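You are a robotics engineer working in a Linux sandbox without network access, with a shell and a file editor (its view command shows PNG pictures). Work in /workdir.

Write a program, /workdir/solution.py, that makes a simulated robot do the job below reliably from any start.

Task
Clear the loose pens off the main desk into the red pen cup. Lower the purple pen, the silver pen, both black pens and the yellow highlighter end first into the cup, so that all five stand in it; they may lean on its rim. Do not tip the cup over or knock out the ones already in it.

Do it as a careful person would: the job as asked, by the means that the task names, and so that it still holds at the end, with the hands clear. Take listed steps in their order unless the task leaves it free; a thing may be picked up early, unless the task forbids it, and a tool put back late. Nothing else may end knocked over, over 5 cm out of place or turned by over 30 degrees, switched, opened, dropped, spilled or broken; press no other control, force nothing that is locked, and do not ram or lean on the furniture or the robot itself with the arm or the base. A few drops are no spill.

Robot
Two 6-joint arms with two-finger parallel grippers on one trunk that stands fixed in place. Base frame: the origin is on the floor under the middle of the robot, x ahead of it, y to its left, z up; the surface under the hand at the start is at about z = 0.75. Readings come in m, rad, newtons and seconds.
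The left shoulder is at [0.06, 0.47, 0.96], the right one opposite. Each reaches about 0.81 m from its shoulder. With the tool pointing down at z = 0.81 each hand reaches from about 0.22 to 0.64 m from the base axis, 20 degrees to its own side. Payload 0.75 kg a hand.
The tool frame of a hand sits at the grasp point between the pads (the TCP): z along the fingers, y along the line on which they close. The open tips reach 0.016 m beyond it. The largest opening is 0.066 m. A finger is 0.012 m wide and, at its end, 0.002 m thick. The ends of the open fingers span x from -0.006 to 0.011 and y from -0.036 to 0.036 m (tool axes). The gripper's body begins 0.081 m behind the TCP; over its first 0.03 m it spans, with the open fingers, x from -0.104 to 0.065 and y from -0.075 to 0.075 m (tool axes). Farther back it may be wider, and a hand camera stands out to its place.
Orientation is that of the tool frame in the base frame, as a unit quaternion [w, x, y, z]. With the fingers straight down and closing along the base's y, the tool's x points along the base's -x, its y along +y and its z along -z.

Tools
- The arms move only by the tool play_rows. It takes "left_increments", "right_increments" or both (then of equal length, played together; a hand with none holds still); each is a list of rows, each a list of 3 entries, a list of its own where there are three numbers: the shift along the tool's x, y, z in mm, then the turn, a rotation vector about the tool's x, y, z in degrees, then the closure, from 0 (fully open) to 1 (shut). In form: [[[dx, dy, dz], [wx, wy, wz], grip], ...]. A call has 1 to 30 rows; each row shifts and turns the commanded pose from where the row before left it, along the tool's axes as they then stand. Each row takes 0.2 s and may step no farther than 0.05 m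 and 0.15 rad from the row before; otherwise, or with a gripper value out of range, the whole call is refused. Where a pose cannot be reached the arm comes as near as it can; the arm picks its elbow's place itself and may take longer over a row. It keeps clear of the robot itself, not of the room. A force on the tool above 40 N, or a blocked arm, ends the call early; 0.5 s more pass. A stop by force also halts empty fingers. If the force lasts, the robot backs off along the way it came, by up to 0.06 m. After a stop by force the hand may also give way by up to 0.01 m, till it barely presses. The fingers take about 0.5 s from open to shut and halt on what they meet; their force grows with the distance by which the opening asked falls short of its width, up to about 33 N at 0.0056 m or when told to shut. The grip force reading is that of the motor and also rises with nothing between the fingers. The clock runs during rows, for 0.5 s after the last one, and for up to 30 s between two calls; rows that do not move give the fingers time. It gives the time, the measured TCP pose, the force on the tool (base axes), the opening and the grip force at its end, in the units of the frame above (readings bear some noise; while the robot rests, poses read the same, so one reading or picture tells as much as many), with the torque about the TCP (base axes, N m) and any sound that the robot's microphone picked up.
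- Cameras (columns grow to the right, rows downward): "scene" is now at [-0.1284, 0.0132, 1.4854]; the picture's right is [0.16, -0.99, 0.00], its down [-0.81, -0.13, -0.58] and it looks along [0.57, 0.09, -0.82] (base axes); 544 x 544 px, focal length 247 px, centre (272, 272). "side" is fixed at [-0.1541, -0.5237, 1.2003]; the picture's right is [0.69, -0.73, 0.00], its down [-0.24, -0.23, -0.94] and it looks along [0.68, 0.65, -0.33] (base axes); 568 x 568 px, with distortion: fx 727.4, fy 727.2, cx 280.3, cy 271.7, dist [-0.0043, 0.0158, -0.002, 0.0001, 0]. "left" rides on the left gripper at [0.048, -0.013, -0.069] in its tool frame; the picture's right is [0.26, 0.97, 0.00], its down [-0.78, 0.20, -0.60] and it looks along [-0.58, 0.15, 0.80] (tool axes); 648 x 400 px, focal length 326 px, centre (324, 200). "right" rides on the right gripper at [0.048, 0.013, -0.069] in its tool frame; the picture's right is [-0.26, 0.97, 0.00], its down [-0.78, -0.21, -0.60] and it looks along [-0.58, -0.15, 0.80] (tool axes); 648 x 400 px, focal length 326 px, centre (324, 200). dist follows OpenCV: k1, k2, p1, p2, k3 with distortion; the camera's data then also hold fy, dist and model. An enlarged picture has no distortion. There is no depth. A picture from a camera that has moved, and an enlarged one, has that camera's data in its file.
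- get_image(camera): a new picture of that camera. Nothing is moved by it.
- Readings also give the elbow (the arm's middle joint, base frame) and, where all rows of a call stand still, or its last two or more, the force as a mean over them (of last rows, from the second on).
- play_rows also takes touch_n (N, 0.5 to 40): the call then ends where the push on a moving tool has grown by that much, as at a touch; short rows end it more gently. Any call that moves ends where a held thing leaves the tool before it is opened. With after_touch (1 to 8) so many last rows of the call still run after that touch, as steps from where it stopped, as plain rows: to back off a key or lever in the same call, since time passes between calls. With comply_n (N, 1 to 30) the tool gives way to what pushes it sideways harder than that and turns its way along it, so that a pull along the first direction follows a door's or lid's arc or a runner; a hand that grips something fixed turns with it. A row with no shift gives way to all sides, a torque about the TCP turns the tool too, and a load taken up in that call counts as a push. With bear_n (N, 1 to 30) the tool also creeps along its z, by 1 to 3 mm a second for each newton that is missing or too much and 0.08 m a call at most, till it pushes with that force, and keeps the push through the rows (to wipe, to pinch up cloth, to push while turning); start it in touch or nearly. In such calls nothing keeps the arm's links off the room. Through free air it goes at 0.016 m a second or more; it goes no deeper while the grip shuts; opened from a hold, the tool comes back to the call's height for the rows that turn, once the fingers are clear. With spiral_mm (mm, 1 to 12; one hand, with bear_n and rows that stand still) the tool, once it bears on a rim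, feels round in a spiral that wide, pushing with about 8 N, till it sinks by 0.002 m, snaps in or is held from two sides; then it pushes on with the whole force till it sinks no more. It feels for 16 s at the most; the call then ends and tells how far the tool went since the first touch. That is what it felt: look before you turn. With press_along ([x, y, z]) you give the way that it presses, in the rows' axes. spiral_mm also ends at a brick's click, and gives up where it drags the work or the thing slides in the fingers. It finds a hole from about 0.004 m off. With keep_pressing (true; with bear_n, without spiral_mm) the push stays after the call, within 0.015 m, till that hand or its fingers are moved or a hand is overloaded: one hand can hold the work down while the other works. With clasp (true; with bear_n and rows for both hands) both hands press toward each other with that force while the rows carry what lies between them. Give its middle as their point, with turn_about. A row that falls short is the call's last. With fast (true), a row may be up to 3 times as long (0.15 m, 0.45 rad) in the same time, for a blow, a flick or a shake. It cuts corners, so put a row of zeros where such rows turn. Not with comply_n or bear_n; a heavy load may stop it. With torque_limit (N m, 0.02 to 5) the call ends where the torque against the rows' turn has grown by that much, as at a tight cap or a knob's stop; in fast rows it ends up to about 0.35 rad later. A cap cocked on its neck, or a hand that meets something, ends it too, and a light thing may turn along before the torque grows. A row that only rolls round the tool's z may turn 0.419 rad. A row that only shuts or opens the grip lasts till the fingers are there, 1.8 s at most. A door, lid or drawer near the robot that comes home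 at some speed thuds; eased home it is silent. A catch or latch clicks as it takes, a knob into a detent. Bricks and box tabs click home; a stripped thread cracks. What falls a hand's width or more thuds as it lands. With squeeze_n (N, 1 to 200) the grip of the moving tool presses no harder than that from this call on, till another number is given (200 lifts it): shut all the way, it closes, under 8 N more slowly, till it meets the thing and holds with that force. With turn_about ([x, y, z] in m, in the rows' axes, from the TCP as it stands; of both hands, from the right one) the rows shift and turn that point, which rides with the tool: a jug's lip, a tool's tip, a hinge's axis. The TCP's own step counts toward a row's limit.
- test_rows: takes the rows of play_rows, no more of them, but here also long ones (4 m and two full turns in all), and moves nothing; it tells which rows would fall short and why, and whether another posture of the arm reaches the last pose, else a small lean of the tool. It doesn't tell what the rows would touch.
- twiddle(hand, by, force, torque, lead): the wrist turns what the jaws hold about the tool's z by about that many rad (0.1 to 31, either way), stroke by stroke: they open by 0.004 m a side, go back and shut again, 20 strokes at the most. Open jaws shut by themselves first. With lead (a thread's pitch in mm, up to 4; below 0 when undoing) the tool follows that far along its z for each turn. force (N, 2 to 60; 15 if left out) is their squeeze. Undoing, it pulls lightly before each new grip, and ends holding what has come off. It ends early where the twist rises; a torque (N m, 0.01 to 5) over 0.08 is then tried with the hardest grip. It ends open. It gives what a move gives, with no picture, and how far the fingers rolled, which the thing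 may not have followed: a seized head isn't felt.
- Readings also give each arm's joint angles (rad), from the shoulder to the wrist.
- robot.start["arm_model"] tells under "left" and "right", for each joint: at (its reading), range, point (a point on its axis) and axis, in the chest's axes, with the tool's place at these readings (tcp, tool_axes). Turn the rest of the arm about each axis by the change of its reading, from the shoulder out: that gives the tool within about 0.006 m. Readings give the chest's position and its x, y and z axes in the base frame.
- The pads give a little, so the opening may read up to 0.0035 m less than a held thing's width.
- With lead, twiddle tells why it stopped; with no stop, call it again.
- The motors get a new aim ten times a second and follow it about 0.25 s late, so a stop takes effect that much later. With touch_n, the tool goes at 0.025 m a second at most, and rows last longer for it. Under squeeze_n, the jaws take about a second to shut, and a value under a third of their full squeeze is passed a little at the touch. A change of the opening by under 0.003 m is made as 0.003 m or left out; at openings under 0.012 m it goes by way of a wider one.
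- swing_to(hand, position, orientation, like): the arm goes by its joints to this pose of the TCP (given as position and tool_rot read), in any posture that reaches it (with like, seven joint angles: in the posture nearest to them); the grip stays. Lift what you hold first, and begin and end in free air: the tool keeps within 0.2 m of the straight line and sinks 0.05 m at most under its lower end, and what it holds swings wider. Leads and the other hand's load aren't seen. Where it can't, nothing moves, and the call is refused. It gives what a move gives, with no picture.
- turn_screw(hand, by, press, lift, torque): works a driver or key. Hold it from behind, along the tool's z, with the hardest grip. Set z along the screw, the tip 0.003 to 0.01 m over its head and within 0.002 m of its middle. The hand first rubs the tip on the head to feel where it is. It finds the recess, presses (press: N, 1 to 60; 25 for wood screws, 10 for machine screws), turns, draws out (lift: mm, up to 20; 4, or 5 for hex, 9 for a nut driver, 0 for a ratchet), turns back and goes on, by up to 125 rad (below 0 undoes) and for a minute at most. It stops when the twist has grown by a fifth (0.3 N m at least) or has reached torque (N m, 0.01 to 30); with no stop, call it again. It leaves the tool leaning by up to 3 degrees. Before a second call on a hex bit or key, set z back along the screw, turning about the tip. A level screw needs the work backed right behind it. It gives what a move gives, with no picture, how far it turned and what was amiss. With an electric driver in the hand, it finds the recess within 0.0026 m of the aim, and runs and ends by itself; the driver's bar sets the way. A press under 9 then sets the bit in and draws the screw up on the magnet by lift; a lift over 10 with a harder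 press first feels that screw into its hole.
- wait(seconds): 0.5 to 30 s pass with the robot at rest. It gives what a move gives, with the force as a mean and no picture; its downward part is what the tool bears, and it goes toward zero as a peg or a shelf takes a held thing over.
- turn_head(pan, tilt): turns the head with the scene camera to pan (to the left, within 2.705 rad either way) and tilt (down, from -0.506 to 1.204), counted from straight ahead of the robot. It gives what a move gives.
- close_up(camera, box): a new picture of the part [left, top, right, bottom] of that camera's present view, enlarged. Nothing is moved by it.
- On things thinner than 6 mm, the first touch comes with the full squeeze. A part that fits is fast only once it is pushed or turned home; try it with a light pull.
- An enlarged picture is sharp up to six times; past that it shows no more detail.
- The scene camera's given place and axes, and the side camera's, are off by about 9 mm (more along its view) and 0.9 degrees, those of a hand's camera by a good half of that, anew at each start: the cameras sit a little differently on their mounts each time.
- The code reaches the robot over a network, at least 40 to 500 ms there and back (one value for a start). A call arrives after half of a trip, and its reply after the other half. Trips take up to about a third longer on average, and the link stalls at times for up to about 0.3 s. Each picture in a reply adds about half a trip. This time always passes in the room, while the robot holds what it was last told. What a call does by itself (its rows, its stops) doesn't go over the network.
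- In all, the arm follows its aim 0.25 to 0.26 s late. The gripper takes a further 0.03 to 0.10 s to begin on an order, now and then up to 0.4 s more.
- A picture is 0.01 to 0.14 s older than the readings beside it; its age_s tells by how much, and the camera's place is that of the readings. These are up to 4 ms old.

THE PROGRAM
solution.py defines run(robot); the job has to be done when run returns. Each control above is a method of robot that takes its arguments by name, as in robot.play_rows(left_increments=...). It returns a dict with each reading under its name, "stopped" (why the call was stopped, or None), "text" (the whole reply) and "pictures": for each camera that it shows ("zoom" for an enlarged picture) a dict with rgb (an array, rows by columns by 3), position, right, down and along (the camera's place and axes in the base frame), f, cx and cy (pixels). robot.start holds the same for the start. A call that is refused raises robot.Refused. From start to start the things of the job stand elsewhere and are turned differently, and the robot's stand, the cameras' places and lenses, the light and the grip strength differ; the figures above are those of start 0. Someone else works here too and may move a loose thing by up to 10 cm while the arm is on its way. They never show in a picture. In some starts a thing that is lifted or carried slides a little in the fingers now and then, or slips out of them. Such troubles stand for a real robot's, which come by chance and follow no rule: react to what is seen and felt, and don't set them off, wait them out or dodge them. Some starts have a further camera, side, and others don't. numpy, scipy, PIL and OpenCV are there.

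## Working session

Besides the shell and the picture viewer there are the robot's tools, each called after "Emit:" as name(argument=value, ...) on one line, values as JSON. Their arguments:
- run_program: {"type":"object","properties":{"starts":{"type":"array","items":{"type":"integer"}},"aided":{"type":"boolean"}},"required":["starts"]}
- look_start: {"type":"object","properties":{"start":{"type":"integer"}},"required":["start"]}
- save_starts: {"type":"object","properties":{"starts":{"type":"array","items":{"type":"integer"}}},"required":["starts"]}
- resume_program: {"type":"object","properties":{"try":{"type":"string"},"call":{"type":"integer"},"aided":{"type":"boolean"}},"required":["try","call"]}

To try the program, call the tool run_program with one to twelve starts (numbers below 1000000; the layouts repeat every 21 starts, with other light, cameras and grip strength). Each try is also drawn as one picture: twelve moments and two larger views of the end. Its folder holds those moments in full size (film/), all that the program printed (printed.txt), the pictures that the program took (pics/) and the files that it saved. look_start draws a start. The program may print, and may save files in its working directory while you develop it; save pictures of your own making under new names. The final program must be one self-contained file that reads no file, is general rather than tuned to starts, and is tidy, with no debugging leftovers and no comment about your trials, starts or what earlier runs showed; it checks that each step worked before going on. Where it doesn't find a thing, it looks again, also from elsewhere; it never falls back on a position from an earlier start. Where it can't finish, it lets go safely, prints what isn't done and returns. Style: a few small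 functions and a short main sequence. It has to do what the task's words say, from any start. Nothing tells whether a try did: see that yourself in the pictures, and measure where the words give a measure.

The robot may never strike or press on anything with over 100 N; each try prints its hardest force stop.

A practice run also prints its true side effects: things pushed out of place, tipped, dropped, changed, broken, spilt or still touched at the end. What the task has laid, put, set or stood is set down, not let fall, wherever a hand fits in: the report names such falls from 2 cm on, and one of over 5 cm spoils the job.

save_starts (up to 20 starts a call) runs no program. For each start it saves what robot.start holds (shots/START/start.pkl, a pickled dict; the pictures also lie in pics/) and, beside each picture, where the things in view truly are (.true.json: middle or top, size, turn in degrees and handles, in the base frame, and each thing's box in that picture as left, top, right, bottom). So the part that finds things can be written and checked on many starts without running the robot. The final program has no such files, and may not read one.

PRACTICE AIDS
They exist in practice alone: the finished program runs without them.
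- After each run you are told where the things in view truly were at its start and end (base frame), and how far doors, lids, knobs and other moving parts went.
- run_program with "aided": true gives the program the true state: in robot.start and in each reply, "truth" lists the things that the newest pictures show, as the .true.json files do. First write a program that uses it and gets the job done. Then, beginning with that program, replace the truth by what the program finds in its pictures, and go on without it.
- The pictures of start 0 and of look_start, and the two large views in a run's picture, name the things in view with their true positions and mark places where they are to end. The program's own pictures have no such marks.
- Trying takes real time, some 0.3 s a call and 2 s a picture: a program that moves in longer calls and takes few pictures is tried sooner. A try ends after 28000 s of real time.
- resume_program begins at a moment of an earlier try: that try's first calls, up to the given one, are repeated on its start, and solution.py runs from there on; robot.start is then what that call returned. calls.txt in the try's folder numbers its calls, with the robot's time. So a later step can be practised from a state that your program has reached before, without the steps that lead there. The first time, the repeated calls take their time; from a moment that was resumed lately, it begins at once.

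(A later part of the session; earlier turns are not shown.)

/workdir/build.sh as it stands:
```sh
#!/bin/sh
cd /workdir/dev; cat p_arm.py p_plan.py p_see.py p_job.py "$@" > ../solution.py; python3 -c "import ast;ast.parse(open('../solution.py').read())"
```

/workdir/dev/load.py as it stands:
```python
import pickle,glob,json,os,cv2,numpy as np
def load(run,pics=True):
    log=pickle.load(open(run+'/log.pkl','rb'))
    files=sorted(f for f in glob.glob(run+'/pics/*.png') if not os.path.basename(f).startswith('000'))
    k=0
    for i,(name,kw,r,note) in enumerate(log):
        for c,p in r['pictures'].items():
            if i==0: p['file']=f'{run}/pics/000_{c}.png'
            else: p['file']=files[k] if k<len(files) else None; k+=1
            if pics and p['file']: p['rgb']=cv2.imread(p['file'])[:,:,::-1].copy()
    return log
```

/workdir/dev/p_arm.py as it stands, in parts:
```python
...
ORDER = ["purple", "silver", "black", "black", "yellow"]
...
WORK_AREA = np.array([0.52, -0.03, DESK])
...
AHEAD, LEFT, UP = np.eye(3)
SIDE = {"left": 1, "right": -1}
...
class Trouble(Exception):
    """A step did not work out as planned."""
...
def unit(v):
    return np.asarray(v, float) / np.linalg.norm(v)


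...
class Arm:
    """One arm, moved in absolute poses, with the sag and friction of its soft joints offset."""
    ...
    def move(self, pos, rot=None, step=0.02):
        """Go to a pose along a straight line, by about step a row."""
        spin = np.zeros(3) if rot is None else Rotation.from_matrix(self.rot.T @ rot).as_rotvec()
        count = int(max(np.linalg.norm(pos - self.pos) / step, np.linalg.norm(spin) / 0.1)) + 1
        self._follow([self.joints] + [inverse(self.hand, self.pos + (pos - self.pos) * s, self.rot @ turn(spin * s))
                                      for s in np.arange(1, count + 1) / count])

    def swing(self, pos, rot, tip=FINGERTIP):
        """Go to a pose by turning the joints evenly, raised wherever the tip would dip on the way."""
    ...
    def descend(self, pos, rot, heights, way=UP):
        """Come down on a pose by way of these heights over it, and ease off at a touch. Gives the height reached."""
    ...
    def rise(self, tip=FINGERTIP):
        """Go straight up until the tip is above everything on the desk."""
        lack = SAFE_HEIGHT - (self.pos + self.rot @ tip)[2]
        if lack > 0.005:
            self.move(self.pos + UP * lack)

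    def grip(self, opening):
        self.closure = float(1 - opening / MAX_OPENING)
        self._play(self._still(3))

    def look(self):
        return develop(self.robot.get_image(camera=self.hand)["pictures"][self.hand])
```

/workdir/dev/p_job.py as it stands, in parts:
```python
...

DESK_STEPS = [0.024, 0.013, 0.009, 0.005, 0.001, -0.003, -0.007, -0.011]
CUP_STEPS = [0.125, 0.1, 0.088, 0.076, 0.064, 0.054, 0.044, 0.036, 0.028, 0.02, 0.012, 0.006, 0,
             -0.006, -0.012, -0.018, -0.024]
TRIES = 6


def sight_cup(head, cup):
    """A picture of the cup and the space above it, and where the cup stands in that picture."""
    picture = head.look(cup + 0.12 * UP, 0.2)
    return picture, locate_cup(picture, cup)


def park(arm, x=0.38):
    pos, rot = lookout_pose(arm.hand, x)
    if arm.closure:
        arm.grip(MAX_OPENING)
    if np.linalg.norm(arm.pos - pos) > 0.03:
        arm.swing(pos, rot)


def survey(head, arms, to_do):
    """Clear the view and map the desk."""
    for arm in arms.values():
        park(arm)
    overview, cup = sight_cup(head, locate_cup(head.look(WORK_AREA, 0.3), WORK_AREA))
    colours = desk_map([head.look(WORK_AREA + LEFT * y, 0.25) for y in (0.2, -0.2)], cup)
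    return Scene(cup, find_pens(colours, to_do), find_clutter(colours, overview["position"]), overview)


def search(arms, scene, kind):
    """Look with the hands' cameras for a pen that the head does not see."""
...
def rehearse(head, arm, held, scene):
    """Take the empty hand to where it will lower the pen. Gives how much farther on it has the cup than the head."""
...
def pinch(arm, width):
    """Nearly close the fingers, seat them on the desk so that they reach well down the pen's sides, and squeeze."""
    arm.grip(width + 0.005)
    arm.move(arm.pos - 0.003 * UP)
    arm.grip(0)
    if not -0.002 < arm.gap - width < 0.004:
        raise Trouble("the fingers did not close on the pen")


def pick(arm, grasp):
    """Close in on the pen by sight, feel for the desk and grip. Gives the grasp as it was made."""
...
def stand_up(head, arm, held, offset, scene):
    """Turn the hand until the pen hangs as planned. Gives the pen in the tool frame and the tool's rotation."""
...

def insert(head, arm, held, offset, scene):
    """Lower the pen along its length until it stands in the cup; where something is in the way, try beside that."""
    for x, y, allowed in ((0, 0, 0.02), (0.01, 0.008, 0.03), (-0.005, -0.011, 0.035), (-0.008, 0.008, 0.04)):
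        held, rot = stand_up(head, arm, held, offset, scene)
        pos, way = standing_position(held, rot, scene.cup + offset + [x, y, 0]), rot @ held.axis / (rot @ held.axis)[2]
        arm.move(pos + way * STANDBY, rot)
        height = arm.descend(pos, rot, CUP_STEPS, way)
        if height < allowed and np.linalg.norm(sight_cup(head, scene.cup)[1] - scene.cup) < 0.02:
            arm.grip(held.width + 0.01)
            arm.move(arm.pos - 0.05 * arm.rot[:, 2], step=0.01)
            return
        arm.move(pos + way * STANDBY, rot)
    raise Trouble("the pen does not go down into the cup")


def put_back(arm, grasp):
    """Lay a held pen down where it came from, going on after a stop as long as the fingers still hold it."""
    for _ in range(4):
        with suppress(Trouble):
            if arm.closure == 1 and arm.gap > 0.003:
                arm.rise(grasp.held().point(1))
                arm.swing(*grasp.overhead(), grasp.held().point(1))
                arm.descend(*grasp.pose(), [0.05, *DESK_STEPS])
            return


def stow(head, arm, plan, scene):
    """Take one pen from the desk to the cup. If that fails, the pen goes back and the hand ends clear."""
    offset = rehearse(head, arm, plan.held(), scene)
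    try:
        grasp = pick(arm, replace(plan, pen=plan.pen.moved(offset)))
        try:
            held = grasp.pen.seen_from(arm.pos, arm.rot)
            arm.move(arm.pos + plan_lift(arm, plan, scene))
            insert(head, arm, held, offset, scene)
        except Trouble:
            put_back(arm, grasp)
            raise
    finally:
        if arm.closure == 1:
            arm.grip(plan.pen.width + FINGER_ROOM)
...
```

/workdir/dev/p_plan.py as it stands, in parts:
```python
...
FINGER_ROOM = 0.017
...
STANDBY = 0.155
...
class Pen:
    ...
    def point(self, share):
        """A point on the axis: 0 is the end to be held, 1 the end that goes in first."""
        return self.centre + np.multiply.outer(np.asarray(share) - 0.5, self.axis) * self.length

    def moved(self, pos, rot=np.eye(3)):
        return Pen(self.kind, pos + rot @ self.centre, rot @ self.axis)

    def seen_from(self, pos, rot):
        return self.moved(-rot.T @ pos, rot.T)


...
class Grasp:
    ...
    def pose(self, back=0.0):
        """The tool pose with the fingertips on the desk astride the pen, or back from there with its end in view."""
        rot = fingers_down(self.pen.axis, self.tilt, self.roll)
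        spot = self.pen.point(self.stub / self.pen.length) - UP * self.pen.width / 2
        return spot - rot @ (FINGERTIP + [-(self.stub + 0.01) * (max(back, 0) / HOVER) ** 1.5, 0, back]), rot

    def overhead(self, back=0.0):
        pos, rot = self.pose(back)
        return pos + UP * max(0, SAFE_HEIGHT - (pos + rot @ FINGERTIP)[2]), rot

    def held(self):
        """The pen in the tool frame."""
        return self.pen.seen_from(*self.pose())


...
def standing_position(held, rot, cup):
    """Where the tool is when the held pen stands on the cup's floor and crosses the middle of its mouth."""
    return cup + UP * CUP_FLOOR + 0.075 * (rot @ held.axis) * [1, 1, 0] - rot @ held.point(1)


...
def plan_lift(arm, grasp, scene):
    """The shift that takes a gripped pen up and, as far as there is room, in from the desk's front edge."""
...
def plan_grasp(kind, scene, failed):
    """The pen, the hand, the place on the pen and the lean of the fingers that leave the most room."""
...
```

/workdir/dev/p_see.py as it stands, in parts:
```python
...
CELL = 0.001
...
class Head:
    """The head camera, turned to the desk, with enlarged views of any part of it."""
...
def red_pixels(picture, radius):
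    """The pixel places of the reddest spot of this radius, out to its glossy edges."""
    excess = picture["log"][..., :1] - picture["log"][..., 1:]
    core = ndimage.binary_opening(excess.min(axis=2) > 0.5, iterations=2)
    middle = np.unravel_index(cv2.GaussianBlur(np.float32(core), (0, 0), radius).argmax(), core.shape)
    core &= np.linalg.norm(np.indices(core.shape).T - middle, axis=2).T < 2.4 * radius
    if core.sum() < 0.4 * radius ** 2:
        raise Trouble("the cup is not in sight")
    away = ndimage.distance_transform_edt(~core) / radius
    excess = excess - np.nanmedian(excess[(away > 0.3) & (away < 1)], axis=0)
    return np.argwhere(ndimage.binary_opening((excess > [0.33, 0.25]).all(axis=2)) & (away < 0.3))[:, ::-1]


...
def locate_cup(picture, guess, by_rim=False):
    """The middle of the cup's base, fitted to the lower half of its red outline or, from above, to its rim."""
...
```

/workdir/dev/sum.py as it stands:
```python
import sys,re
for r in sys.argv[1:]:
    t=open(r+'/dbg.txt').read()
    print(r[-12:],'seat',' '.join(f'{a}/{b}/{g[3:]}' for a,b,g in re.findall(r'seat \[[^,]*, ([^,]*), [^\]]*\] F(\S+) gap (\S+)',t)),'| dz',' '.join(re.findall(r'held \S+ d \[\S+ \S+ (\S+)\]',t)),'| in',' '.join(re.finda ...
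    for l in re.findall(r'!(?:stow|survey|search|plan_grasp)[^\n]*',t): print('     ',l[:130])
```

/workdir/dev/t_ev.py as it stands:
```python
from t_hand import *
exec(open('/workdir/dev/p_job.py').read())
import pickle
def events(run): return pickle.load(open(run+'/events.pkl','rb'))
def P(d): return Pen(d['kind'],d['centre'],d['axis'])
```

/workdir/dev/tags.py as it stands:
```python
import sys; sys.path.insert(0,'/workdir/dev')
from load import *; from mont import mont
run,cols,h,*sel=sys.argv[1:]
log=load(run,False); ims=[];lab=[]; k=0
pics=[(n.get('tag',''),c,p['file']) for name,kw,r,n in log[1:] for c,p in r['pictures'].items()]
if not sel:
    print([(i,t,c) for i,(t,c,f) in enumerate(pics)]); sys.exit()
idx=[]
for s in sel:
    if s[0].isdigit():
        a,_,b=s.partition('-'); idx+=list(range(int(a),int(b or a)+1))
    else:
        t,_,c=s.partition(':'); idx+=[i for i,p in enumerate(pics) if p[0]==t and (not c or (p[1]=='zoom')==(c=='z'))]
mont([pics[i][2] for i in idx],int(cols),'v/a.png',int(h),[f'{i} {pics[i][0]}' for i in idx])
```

```bash
cd /workdir; python3 dev/sum.py runs/018_* | cut -c1-330 | sed 's/seat.*| dz/dz/'; cd dev; cat > t_slide.py <<'E'
from rp import *
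rows=[]
def cupof(T): return next((np.array(t['centre']) for t in T if t['name']=='pen cup'),None)
for run in sorted(glob.glob(sys.argv[1])):
    log=load(run,False); E=events(run); last=None; lasti=0
    for i,(name,kw,r,n) in enumerate(log):
        if i and r.get('pictures') and 'truth' in r:
            c=cupof(r['truth'])
            if c is None: continue
            if last is not None and np.linalg.norm(c-last)>0.0045:
                tags=[]; [tags.append(l[3]['tag']) for l in log[lasti:i+1] if not tags or tags[-1]!=l[3]['tag']]
                d=[e for e in E if e[0]=='descend' and lasti<=e[1]<i and e[3][3][0]>0.1]; s=''
                if d:
                    d=d[-1]; held=[e for e in E if e[0]=='sight_held' and e[5] and e[2]<=d[1]][-1]; ax=d[3][2]@held[5]['axis']
                    T=log[held[2]-1][2]['truth']; t=max((t for t in T if t['name'] in('pen','highlighter')),key=lambda t:t['centre'][2])
                    arm=log[held[2]-2][2]; h=d[3][0]['hand']; p=np.array(t['centre'])-np.array(arm[h+'_position'])+np.array(log[d[2]-1][2][h+'_position'])
                    cross=p+ax*(0.84-p[2])/ax[2]-last; tip=p+ax*0.06-last
                    s=f"{held[5]['kind']} {h} h {d[5]*1e3 if d[5] is not None else -99:.0f} lean {-np.degrees(ax[:2]).round()} mouth {(cross[:2]*1e3).round()} tip {(tip[:2]*1e3).round()}"
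                print(run[-3:],lasti,i,((c-last)[:2]*1e3).round(),s or tags)
            last,lasti=c,i
E
python3 t_slide.py '../runs/018_*'
```

```text
018_start168 dz -10 -12 -3 -3 -7 -3 -1 0 | in 6 3 -2 -5 37 95 33 | drop 4 1 5 2 26 | cup ['[554, 29]', '[564, 41]']
018_start170 dz -12 -4 -10 -1 1 -2 0 | in 3 -0 -3 0 15 | drop 1 1 4 1 14 | cup ['[554, 44]', '[554, 47]']
      !stow call 28 pic 13: the pen does not stay in its place
018_start171 dz -2 -6 1 2 -6 1 | in -1 2 1 -3 93 -5 | drop 1 1 1 1 1 | cup ['[458, 32]', '[484, 31]']
      !stow call 184 pic 45: the pen is not where it was
018_start174 dz 3 0 8 8 -2 4 | in 6 0 3 -1 -1 | drop 2 2 1 1 2 | cup ['[571, -28]', '[582, -26]']
018_start179 dz -7 -7 1 -1 -3 | in 5 2 3 3 6 | drop 1 1 1 1 1 | cup ['[445, -25]', '[447, -32]']
      !stow call 76 pic 21: the pen is not where it was
      !stow call 213 pic 55: stopped in row 9 (right hand): the held thing left the tool; the commanded pose is now the measured one
      !stow call 244 pic 65: stopped in row 6 (right hand): the held thing left the tool; the commanded pose is now the measured one
018_start180 dz 2 -8 -5 0 0 -6 8 -4 -7 0 0 | in 4 3 32 33 6 76 -1 143 43 23 | drop 10 4 10 1 22 | cup ['[575, 32]', '[583, 38]']
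018_start182 dz -2 -3 -4 -3 -6 | in 2 -3 -3 3 -3 | drop 2 3 2 1 1 | cup ['[551, 33]', '[578, 32]']
018_start183 dz -2 -1 -2 -4 -5 | in 3 -1 -3 -3 -3 | drop 1 1 1 5 1 | cup ['[486, 36]', '[491, 29]']
      !stow call 132 pic 35: the pen is not where it was
018_start184 dz -5 -20 -6 -1 -1 -10 -1 | in 5 10 -2 38 0 21 -0 | drop 1 1 4 1 2 | cup ['[454, 70]', '[476, 63]']
018_start185 dz 5 5 -10 -7 2 0 0 -6 | in -8 -8 -2 126 11 8 | drop 3 1 1 10 3 | cup ['[527, 0]', '[534, -2]']
      !stow call 133 pic 36: the pen is not where it was
018_start187 dz 2 2 -5 -3 0 -1 -4 1 | in -4 -4 -1 21 32 10 34 27 | drop 1 3 1 13 25 | cup ['[564, 47]', '[578, 45]']
      !stow call 90 pic 22: stopped in row 9 (left hand): the held thing left the tool; the commanded pose is now the measured one
018_start188 dz -1 -9 -1 -2 -9 | in -1 2 -3 -3 5 | drop 1 1 2 1 1 | cup ['[422, -18]', '[431, -16]']
      !stow call 22 pic 10: the pen is not where it was
168 152 170 [13. -5.] black right h -2 lean [-4.  6.] mouth [1. 5.] tip [ 7. -2.]
168 269 284 [ 0. 10.] yellow left h 37 lean [12. -0.] mouth [10.  2.] tip [-2.  3.]
168 293 306 [-3.  7.] yellow left h 33 lean [12. -0.] mouth [  5. -12.] tip [ -8. -12.]
171 93 110 [7. 0.] silver left h 2 lean [12.  1.] mouth [ 8. -1.] tip [-8. -3.]
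171 144 161 [12.  0.] black right h 1 lean [ 3. 12.] mouth [0. 2.] tip [ -4. -13.]
174 95 112 [10. -3.] silver left h 0 lean [-6. -1.] mouth [-3. -3.] tip [ 4. -2.]
174 267 285 [2. 6.] yellow right h -1 lean [-3. 10.] mouth [5. 7.] tip [ 9. -8.]
182 96 114 [ 9. -1.] silver left h -3 lean [ 6. -0.] mouth [12. -4.] tip [ 4. -4.]
182 150 167 [14. -4.] black right h -3 lean [-4.  7.] mouth [ 4. -2.] tip [  9. -11.]
183 166 184 [ 5. -2.] black right h -3 lean [-5. 12.] mouth [1. 4.] tip [  8. -12.]
183 277 295 [-6. -2.] yellow right h -3 lean [ 4. 14.] mouth [1. 5.] tip [ -5. -15.]
184 150 168 [11. -2.] black right h -2 lean [2. 6.] mouth [10.  2.] tip [ 8. -5.]
184 223 240 [14. -8.] black right h 0 lean [ 3. 12.] mouth [16. 11.] tip [12. -5.]
184 281 298 [-2.  6.] yellow left h 21 lean [12. -2.] mouth [11.  1.] tip [-3.  4.]
187 127 145 [ 9. -3.] silver left h -4 lean [ 0. -0.] mouth [9. 2.] tip [9. 2.]
```

```bash
cd /workdir/dev; cat > t_slide2.py <<'E'
from rp import *
rows=[]
def cupof(T): return next((np.array(t['centre']) for t in T if t['name']=='pen cup'),None)
for run in sorted(glob.glob(sys.argv[1])):
    log=load(run,False); E=events(run)
    for d in E:
        if d[0]=='descend' and d[3][3][0]>0.1 and d[5] is not None:
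            held=[e for e in E if e[0]=='sight_held' and e[5] and e[2]<=d[1]][-1]; ax=d[3][2]@held[5]['axis']
            T=log[held[2]-1][2]['truth']; Ps=[np.array(t['centre']) for t in T if t['name'] in('pen','highlighter')]; t=max(Ps,key=lambda p:p[2]); c0=cupof(T)
            T1=next((log[i][2]['truth'] for i in range(d[2],len(log)) if log[i][2].get('pictures')),None); c1=cupof(T1) if T1 else None
            if c0 is None or c1 is None: continue
            arm=log[held[2]-2][2]; h=d[3][0]['hand']; p=t-np.array(arm[h+'_position'])+np.array(log[d[2]-1][2][h+'_position'])
            cross=p+ax*(0.828-p[2])/ax[2]-c0; tip=p+ax*(0.755-p[2])/ax[2]-c0
            inc=[(q-c0)[:2] for q in Ps if 0.8<q[2]<0.84]
            first=not any(e[0]=='descend' and e[3][3][0]>0.1 and 0<d[1]-e[2]<8 for e in E)
            rows.append(dict(run=run[-3:],h=h,n=len(inc),mouth=cross[:2]*1e3,tip=tip[:2]*1e3,slide=(c1-c0)[:2]*1e3,lean=np.mean(inc,0)*1e3 if inc else np.zeros(2),first=first,height=d[5]*1e3))
for h in SIDE:
    M=np.array([r['mouth'] for r in rows if r['h']==h and r['first']]); print(h,len(M),M.mean(0),M.std(0))
R=[r for r in rows if r['n'] and r['height']<45]
for lo,hi in((-40,-16),(-16,-10),(-10,-5),(-5,0),(0,5),(5,10),(10,40)):
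    for j in(0,1):
        S=np.array([r['slide'][j] for r in R if lo<=r['tip'][j]<hi]); print((lo,hi),'xy'[j],len(S),S.mean().round(1) if len(S) else '',np.sort(S).round()[[0,-1]] if len(S) else '',(np.abs(S)>5).mean().round(2) if len(S) else '',end=' | ')
    print()
for lo,hi in((-40,-16),(-16,-10),(-10,-5),(-5,0),(0,5),(5,10),(10,40)):
    S=np.array([np.linalg.norm(r['slide']) for r in R if lo<=r['tip']@unit(r['lean'])<hi]); print('along lean',(lo,hi),len(S),S.mean().round(1),(S>5).mean().round(2)) if len(S) else 0
E
python3 t_slide2.py '../runs/01[5-9]_*'
```

```text
left 90 [4.976 0.352] [7.403 3.213]
right 116 [2.401 1.583] [6.269 2.962]
(-40, -16) x 32 -0.4 [-4.  1.] 0.0 | (-40, -16) y 4 -1.0 [-3.  0.] 0.0 | 
(-16, -10) x 39 0.6 [-3.  7.] 0.08 | (-16, -10) y 26 0.2 [-4.  7.] 0.08 | 
(-10, -5) x 42 2.0 [-2. 15.] 0.19 | (-10, -5) y 26 -0.5 [-8.  6.] 0.19 | 
(-5, 0) x 28 2.0 [-6. 12.] 0.21 | (-5, 0) y 40 -0.2 [-5.  2.] 0.0 | 
(0, 5) x 10 1.1 [-1.  9.] 0.1 | (0, 5) y 47 0.3 [-6. 10.] 0.09 | 
(5, 10) x 18 4.7 [ 0. 14.] 0.39 | (5, 10) y 26 1.5 [-2.  7.] 0.15 | 
(10, 40) x 20 2.3 [-3. 14.] 0.1 | (10, 40) y 20 1.3 [-4. 10.] 0.15 | 
along lean (-40, -16) 22 1.1 0.09
along lean (-16, -10) 39 1.0 0.08
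along lean (-10, -5) 36 2.5 0.19
along lean (-5, 0) 33 3.2 0.24
along lean (0, 5) 19 2.8 0.26
along lean (5, 10) 21 5.0 0.38
along lean (10, 40) 19 4.6 0.32
```

```bash
cd /workdir; sed -n 1,12p runs/018_start170/dbg.txt | cut -c1-260; grep -A12 -m1 'PLAN black' runs/018_start180/dbg.txt | cut -c1-220; grep -A12 'PLAN yellow' runs/018_start180/dbg.txt | cut -c1-220; python3 dev/tags.py runs/018_start170 3 330 7-13
```

```text
SURVEY t 10 cup [554, 44] ypbbs true [544, 29] []
PLAN purple left stub 25 tilt 30 roll 0 at [0.583 0.217] az -4 cost 4.4 call 9
   offset [-5, -18, 0] p7
 |p9 0.76[-18, 13] 3d |p10 0.60[0, 6] -0d |p11 0.48[-20, 1] -0d |p12 0.56[-19, 2] -0d |p13 0.65[-18, 2] -0d  !pick call 27 pic 13: the pen does not stay in its place
  !stow call 28 pic 13: the pen does not stay in its place
SURVEY t 57 cup [554, 44] ypbbs true [544, 29] []
PLAN purple left stub 25 tilt 20 roll 0 at [0.494 0.224] az -4 cost 4.9 call 35
   offset [-4, -26, 0] p20
 |p22 0.94[-18, 13] 3d |p23 0.83[0, 9] -0d |p24 0.77[3, 2] -0d |down -1 [2, 2, -2] F-4 |p25 0.59[3, 1] -0d |seat [0.4, -0.2, -0.2] F9 gap 0.0092
   lift [63, 0]   p26 held 0.96 d [-8, -20, -12] tip [9, 42, 147] axis [-0.23  0.08 -0.97] err [1, -2, -1]
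   p27 held 0.97 d [-3, 0, -4] tip [13, 60, 155] axis [-0.2  -0.   -0.98] err [-4, -1, 2]
 |down 3 [5, 4, 3] F-4 |released [([2, 6], 1)]
PLAN black right stub 25 tilt 30 roll 0 at [ 0.346 -0.122] az 0 cost 4.0 call 124
   offset [-4, -9, 0] p33
 |p35 0.54[6, 19] -2d |p36 0.74[0, 4] -1d |p37 0.80[-2, -1] -0d |down 1 [0, 0, 1] F-5 |p38 0.79[-2, -2] 1d |seat [0.2, -0.1, -0.6] F4 gap 0.0092
   lift [150, 0]   p39 held 0.96 d [-4, -2, -5] tip [31, -62, 149] axis [ 0.09 -0.01 -1.  ] err [-3, -4, 0]
 |down 32 [-2, 3, 35] F-4   p40 held 0.95 d [0, -5, 0] tip [39, -70, 157] axis [ 0.09 -0.04 -1.  ] err [-3, -3, 1]
 |down 33 [-4, 3, 33] F-5   p41 held 0.93 d [0, 0, 0] tip [37, -57, 157] axis [ 0.1   0.   -0.99] err [-3, -3, 1]
 |down 6 [-1, 2, 7] F-4 |released [([-4, -13], 1), ([1, 18], 1), ([-1, -2], 10)]
SURVEY t 374 cup [576, 32] yb true [579, 18] [([-4, -13], 1), ([0, 17], 1), ([0, -1], 1)]
PLAN black right stub 25 tilt 30 roll 0 at [ 0.429 -0.185] az -32 cost 4.0 call 207
   offset [-4, -9, 0] p47
 |p49 0.58[-7, 15] -0d |p50 0.60[-5, 3] -2d |p51 0.64[-1, -2] 2d |down 0 [-2, 0, 1] F-3 |p52 0.69[0, 0] -0d |seat [0.2, -0.7, -0.8] F6 gap 0.0092
   lift [150, 0]   p53 held 0.97 d [-5, -1, -6] tip [33, -62, 148] axis [ 0.1  -0.01 -0.99] err [-1, -3, -5]
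 |down 76 [-9, 2, 78] F-3   p54 held 0.95 d [6, 36, 8] tip [44, -27, 159] axis [ 0.17  0.29 -0.94] err [-4, -3, -3]
PLAN yellow right stub 19 tilt 30 roll 0 at [ 0.48 -0.07] az 0 cost 3.8 call 272
   offset [-4, -11, 0] p61
 |p63 0.59[13, 16] -0d |p64 0.58[1, 1] -0d |p65 0.57[-9, 0] -2d |down 5 [0, 2, 6] F-6 |p66 0.52[-4, 0] -0d |seat [0.0, -0.8, -0.9] F8 gap 0.0141
   lift [111, -80]   p67 held 0.97 d [-5, -4, -7] tip [30, -63, 146] axis [ 0.09 -0.   -1.  ] err [-6, -4, 4]
 |down 143 [-15, 6, 145] F-5   p68 held 0.95 d [0, -1, 0] tip [38, -61, 155] axis [ 0.1  -0.   -0.99] err [-6, -5, 5]
 |down 43 [-5, 2, 43] F-3   p69 held 0.96 d [0, 1, 0] tip [33, -62, 151] axis [ 0.1  -0.02 -0.99] err [-7, -4, 4]
 |down 23 [-2, 2, 24] F-5 |released [([-14, -12], 1), ([-15, 15], 0), ([0, 15], 0), ([17, -13], 0), ([1, -5], 22)]
SURVEY t 618 cup [583, 38]  true [585, 23] [([-13, -12], 1), ([-18, 8], 0), ([1, 12], 0), ([14, -14], 0), ([2, -13], 0)]
```

View /workdir/v/a.png

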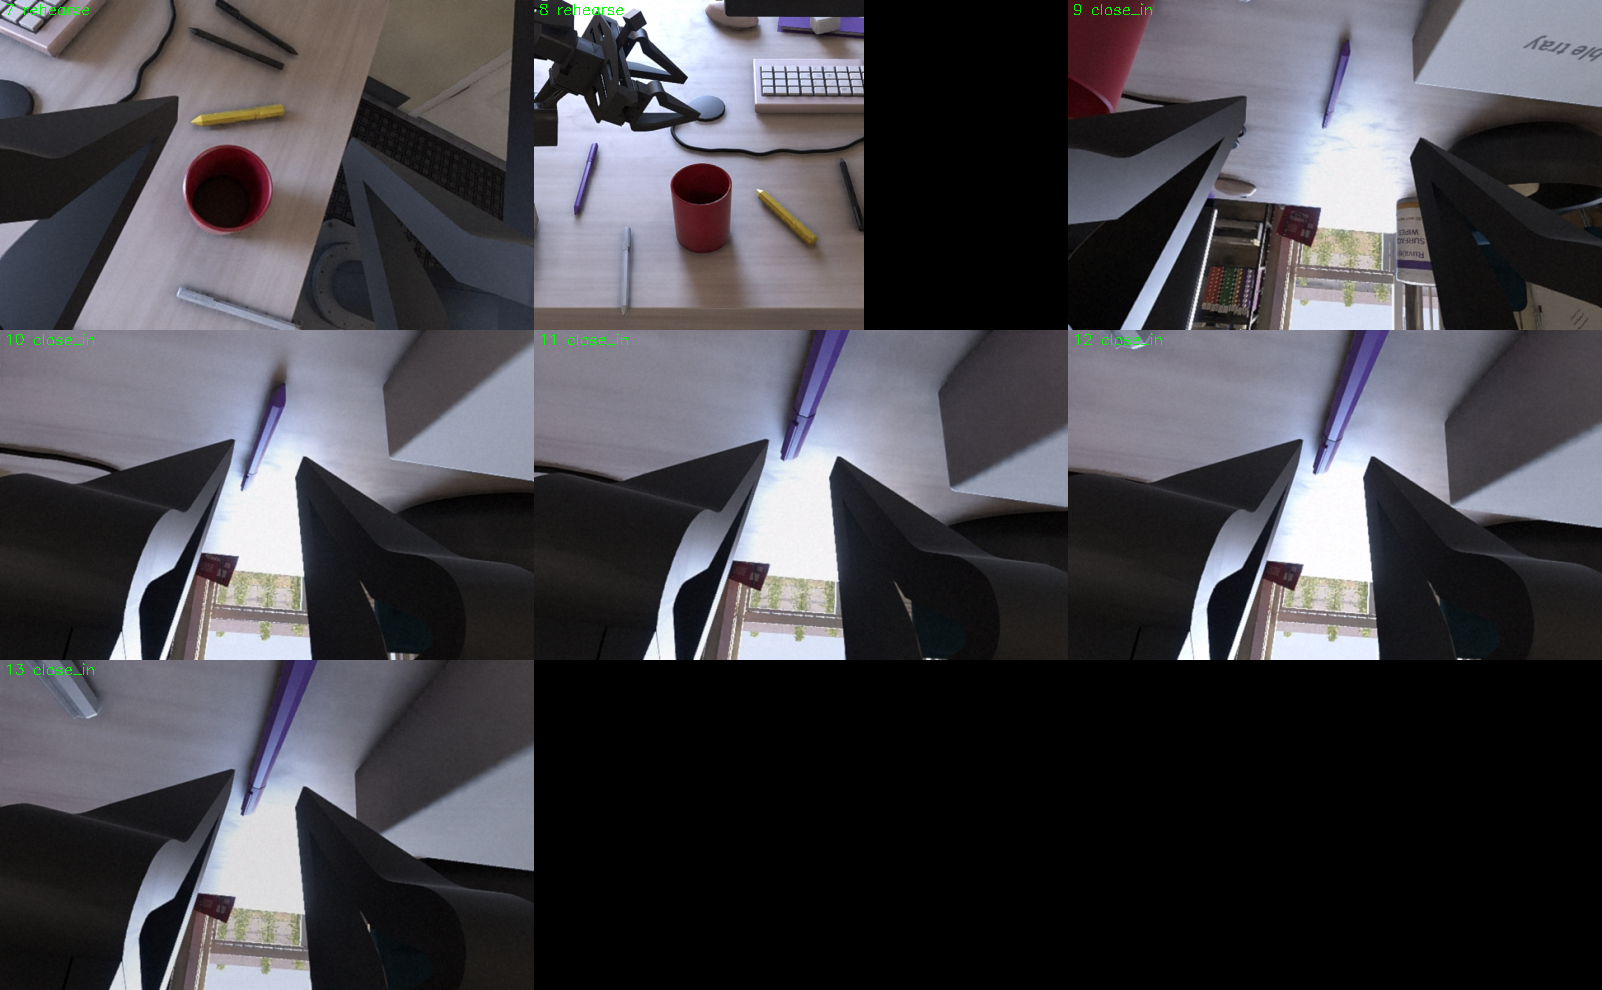

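```bash
cd /workdir/dev; mkdir -p old2; cp p_*.py old2/; python3 - <<'E'
def sub(f,*pairs):
    s=open(f).read()
    for a,b in pairs:
        assert s.count(a)==1,(f,a)
        s=s.replace(a,b)
    open(f,'w').write(s)
sub('p_see.py',
('''    if core.sum() < 0.4 * radius ** 2:
        raise Trouble("the cup is not in sight")
''',''),
('''    return np.argwhere(ndimage.binary_opening((excess > [0.33, 0.25]).all(axis=2)) & (away < 0.3))[:, ::-1]
''','''    spot = ndimage.binary_opening((excess > [0.33, 0.25]).all(axis=2)) & (away < 0.3)
    if min(core.sum(), spot.sum()) < 0.4 * radius ** 2:
        raise Trouble("the cup is not in sight")
    return np.argwhere(spot)[:, ::-1]
'''))
s=open('p_job.py').read()
s=s[:s.index('def insert(')]+'''def insert(head, arm, held, offset, scene):
    """Lower the pen along its length until it stands in the cup; where something is in the way, try beside that."""
    for x, y, allowed in CUP_TRIES:
        held, rot = stand_up(head, arm, held, offset, scene)
        pos, axis = standing_position(held, rot, scene.cup + offset + [x, y, 0]), rot @ held.axis
        height = arm.descend(pos, rot, CUP_STEPS, axis / axis[2])
        if height < allowed and np.linalg.norm(sight_cup(head, scene.cup)[1] - scene.cup) < 0.02:
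            arm.grip(held.width + 0.01)
            arm.move(arm.pos - 0.05 * arm.rot[:, 2], step=0.01)
            return
        arm.move(pos + STANDBY * axis / axis[2], rot)
    raise Trouble("the pen does not go down into the cup")


def let_go(arm, grasp):
    """End with the hand open and clear of the desk. A pen that is still held is laid back where it came from."""
    for _ in range(4):
        with suppress(Trouble):
            if arm.closure == 1 and arm.gap > 0.003:
                arm.rise(grasp.held().point(1))
                arm.swing(*grasp.overhead(), grasp.held().point(1))
                arm.descend(*grasp.pose(), [0.05, *DESK_STEPS])
            break
    if arm.closure == 1:
        arm.grip(grasp.pen.width + FINGER_ROOM)
    arm.rise()


def stow(head, arm, plan, scene):
    """Take one pen from the desk to the cup."""
    offset = rehearse(head, arm, plan.held(), scene)
    grasp = replace(plan, pen=plan.pen.moved(offset))
    try:
        grasp = pick(arm, grasp)
        held = grasp.pen.seen_from(arm.pos, arm.rot)
        arm.move(arm.pos + plan_lift(arm, plan, scene))
        insert(head, arm, held, offset, scene)
    finally:
        let_go(arm, grasp)


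def run(robot):
    head, arms = Head(robot), {hand: Arm(robot, hand) for hand in SIDE}
    to_do, tried, setbacks = list(ORDER), [], 0
    for _ in range(MOST_ROUNDS):
        try:
            scene = survey(head, arms, to_do)
            strays = Counter(pen.kind for pen in scene.pens) - Counter(to_do)
            to_do = [*strays.elements(), *to_do]
            if not to_do:
                break
            if to_do[0] not in [pen.kind for pen in scene.pens]:
                scene.pens += search(arms, scene, to_do[0])
            tried.append(plan_grasp(to_do[0], scene, tried))
            stow(head, arms[tried[-1].hand], tried[-1], scene)
            to_do, setbacks = to_do[1:], 0
        except (Trouble, robot.Refused) as trouble:
            print(f"{to_do[0] if to_do else 'last look'}: {trouble}")
            setbacks += 1
            if setbacks % TRIES_IN_A_ROW == 0:
                if setbacks >= TRIES_IN_A_ROW * len(to_do):
                    break
                to_do = to_do[1:] + to_do[:1]
    print(f"Not lowered into the cup: {', '.join(to_do)}" if to_do else "All five pens stand in the cup.")
'''
open('p_job.py','w').write(s)
sub('p_job.py',
('''DESK_STEPS = [0.024, 0.013, 0.009, 0.005, 0.001, -0.003, -0.007, -0.011]
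CUP_STEPS = [0.125, 0.1, 0.088, 0.076, 0.064, 0.054, 0.044, 0.036, 0.028, 0.02, 0.012, 0.006, 0,
             -0.006, -0.012, -0.018, -0.024]
TRIES = 6
''','''# Heights at which a descending hand stops to feel whether it has met something.
DESK_STEPS = [0.024, 0.013, 0.009, 0.005, 0.001, -0.003, -0.007, -0.011]
CUP_STEPS = [STANDBY, 0.138, 0.125, 0.112, 0.1, 0.088, 0.076, 0.064, 0.054, 0.044, 0.036, 0.028, 0.02, 0.012, 0.006,
             0, -0.006, -0.012, -0.018, -0.024]
# Where in the cup's mouth a pen is tried, and how far above the floor it may be let go if it sinks no deeper.
CUP_TRIES = [(-0.005, 0, 0.02), (0.004, 0.008, 0.03), (-0.008, -0.011, 0.035), (-0.012, 0.008, 0.04)]
TRIES_IN_A_ROW, MOST_ROUNDS = 6, 30
'''),
('''def park(arm, x=0.38):''','''def find_cup(head):
    """Look for the cup in the middle of the desk, then farther to each side."""
    for centre in WORK_AREA + 0.25 * np.array([0 * UP, LEFT, -LEFT, AHEAD]):
        with suppress(Trouble):
            return sight_cup(head, locate_cup(head.look(centre, 0.3), centre))
    raise Trouble("the cup is not in sight")


def park(arm, x=0.38):'''),
('''    overview, cup = sight_cup(head, locate_cup(head.look(WORK_AREA, 0.3), WORK_AREA))
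''','''    overview, cup = find_cup(head)
'''),
('''    if not -0.002 < arm.gap - width < 0.004:
''','''    if not -0.002 < arm.gap - width < 0.004:
        arm.grip(width + FINGER_ROOM)
'''))
E
cd ..; ./build.sh; awk 'length>120{print FILENAME": "FNR": "length": "$0}' dev/p_arm.py dev/p_plan.py dev/p_see.py dev/p_job.py | cut -c1-170
```

```text
dev/p_see.py: 5: 122: COLOUR_KEY = {"purple": (2.4, -5, 2.6), "silver": (-36, 60, -24), "black": (-0.4, -0.4, -0.4), "yellow": (0.3, 1.3, -1.6)}
dev/p_see.py: 226: 125:     spans = [np.hypot(rows.stop - rows.start, columns.stop - columns.start) for rows, columns in ndimage.find_objects(lines)]
dev/p_see.py: 227: 128:     seeds = (np.array([0, *spans])[lines] * CELL > 0.19) | ndimage.binary_dilation(np.isnan(dark), iterations=3, border_value=1)
dev/p_job.py: 71: 121:     """Go to a distance from the pen and correct the grasp by the hand's camera, until the pen is where it is thought."""
dev/p_job.py: 110: 123:     """Hold the pen upright beside the cup. Gives it in the tool frame as the head sees it, and updates the cup's place."""
```

```bash
cd /workdir/dev; python3 - <<'E'
def sub(f,*pairs):
    s=open(f).read()
    for a,b in pairs:
        assert s.count(a)==1,(f,a)
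        s=s.replace(a,b)
    open(f,'w').write(s)
sub('p_see.py',
('''"silver": (-36, 60, -24), "black": (-0.4, -0.4, -0.4), "yellow"''','''"silver": (-36, 60, -24),
              "black": (-0.4, -0.4, -0.4), "yellow"'''),
('''    spans = [np.hypot(rows.stop - rows.start, columns.stop - columns.start) for rows, columns in ndimage.find_objects(lines)]
    seeds = (np.array([0, *spans])[lines] * CELL > 0.19) | ndimage.binary_dilation(np.isnan(dark), iterations=3, border_value=1)
''','''    spans = np.array([0] + [CELL * np.hypot(*lines[box].shape) for box in ndimage.find_objects(lines)])
    seeds = (spans[lines] > 0.19) | ndimage.binary_dilation(np.isnan(dark), iterations=3, border_value=1)
'''))
sub('p_job.py',
('''Go to a distance from the pen and correct the grasp by the hand's camera, until the pen is where it is thought.''','''Hover before the pen and correct the grasp by the hand's camera, until the pen is where it is thought.'''),
('''Hold the pen upright beside the cup. Gives it in the tool frame as the head sees it, and updates the cup's place.''','''Hold the pen upright beside the cup. Gives it in the tool frame as the head sees it, and updates the cup.'''))
E
cd ..; ./build.sh; awk 'length>120' solution.py; python3 - <<'E'
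import ast,re
src=open('/workdir/solution.py').read(); t=ast.parse(src)
names=[]
for n in ast.walk(t):
    if isinstance(n,(ast.FunctionDef,ast.ClassDef)): names.append(n.name)
    if isinstance(n,(ast.Import,ast.ImportFrom)): names+=[a.asname or a.name for a in n.names]
for n in t.body:
    if isinstance(n,ast.Assign): names+=[x.id for x in ast.walk(n.targets[0]) if isinstance(x,ast.Name)]
print('used once:',[n for n in names if len(re.findall(r'\b'+n+r'\b',src))<2]); print(len(src.split('\n')),'lines')
print(sorted(((n.end_lineno-n.lineno+1,n.name) for n in ast.walk(t) if isinstance(n,ast.FunctionDef)),reverse=True)[:6])
E
grep -n -B3 -A2 '^# -----' solution.py | head -60; ./build.sh logger.py
```

```text
used once: []
875 lines
[(23, 'run'), (21, 'plan_insertion'), (18, 'trace_held'), (15, 'trace_lying'), (15, 'plan_grasp'), (15, 'pick')]
36-    """A step did not work out as planned."""
37-
38-
39:# ---------------------------------------------------------------- geometry
40-
41-def unit(v):
--
97-    return joints if np.all(joints > JOINT_MIN) and np.all(joints < JOINT_MAX) else None
98-
99-
100:# ---------------------------------------------------------------- moving
101-
102-class Arm:
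--
205-        return develop(self.robot.get_image(camera=self.hand)["pictures"][self.hand])
206-
207-
208:# ---------------------------------------------------------------- planning
209-
210-STUBS = {"purple": (0.025, 0.035, 0.045), "silver": (0.025, 0.035, 0.045), "black": (0.025, 0.035, 0.045),
--
389-    return pos, fingers_down(heading(bearing(WORK_AREA - pos)), np.radians(18))
390-
391-
392:# ---------------------------------------------------------------- seeing
393-
394-CELL = 0.001
--
676-    tall = np.vstack([bulky_points(shade - np.nanmedian(shade) > 0.65), DESK_GRID[::8, 0], DESK_GRID[::8, -1]])
677-    tall = tall[tall[:, 0] > WORK_AREA[0]]
678-    return np.vstack([pale + 0.04 * UP, tall + 0.07 * UP, tall + 0.07 * (eye - tall) / (eye[2] - DESK)])
679:# ---------------------------------------------------------------- the job
680-
681-# Heights at which a descending hand stops to feel whether it has met something.
```

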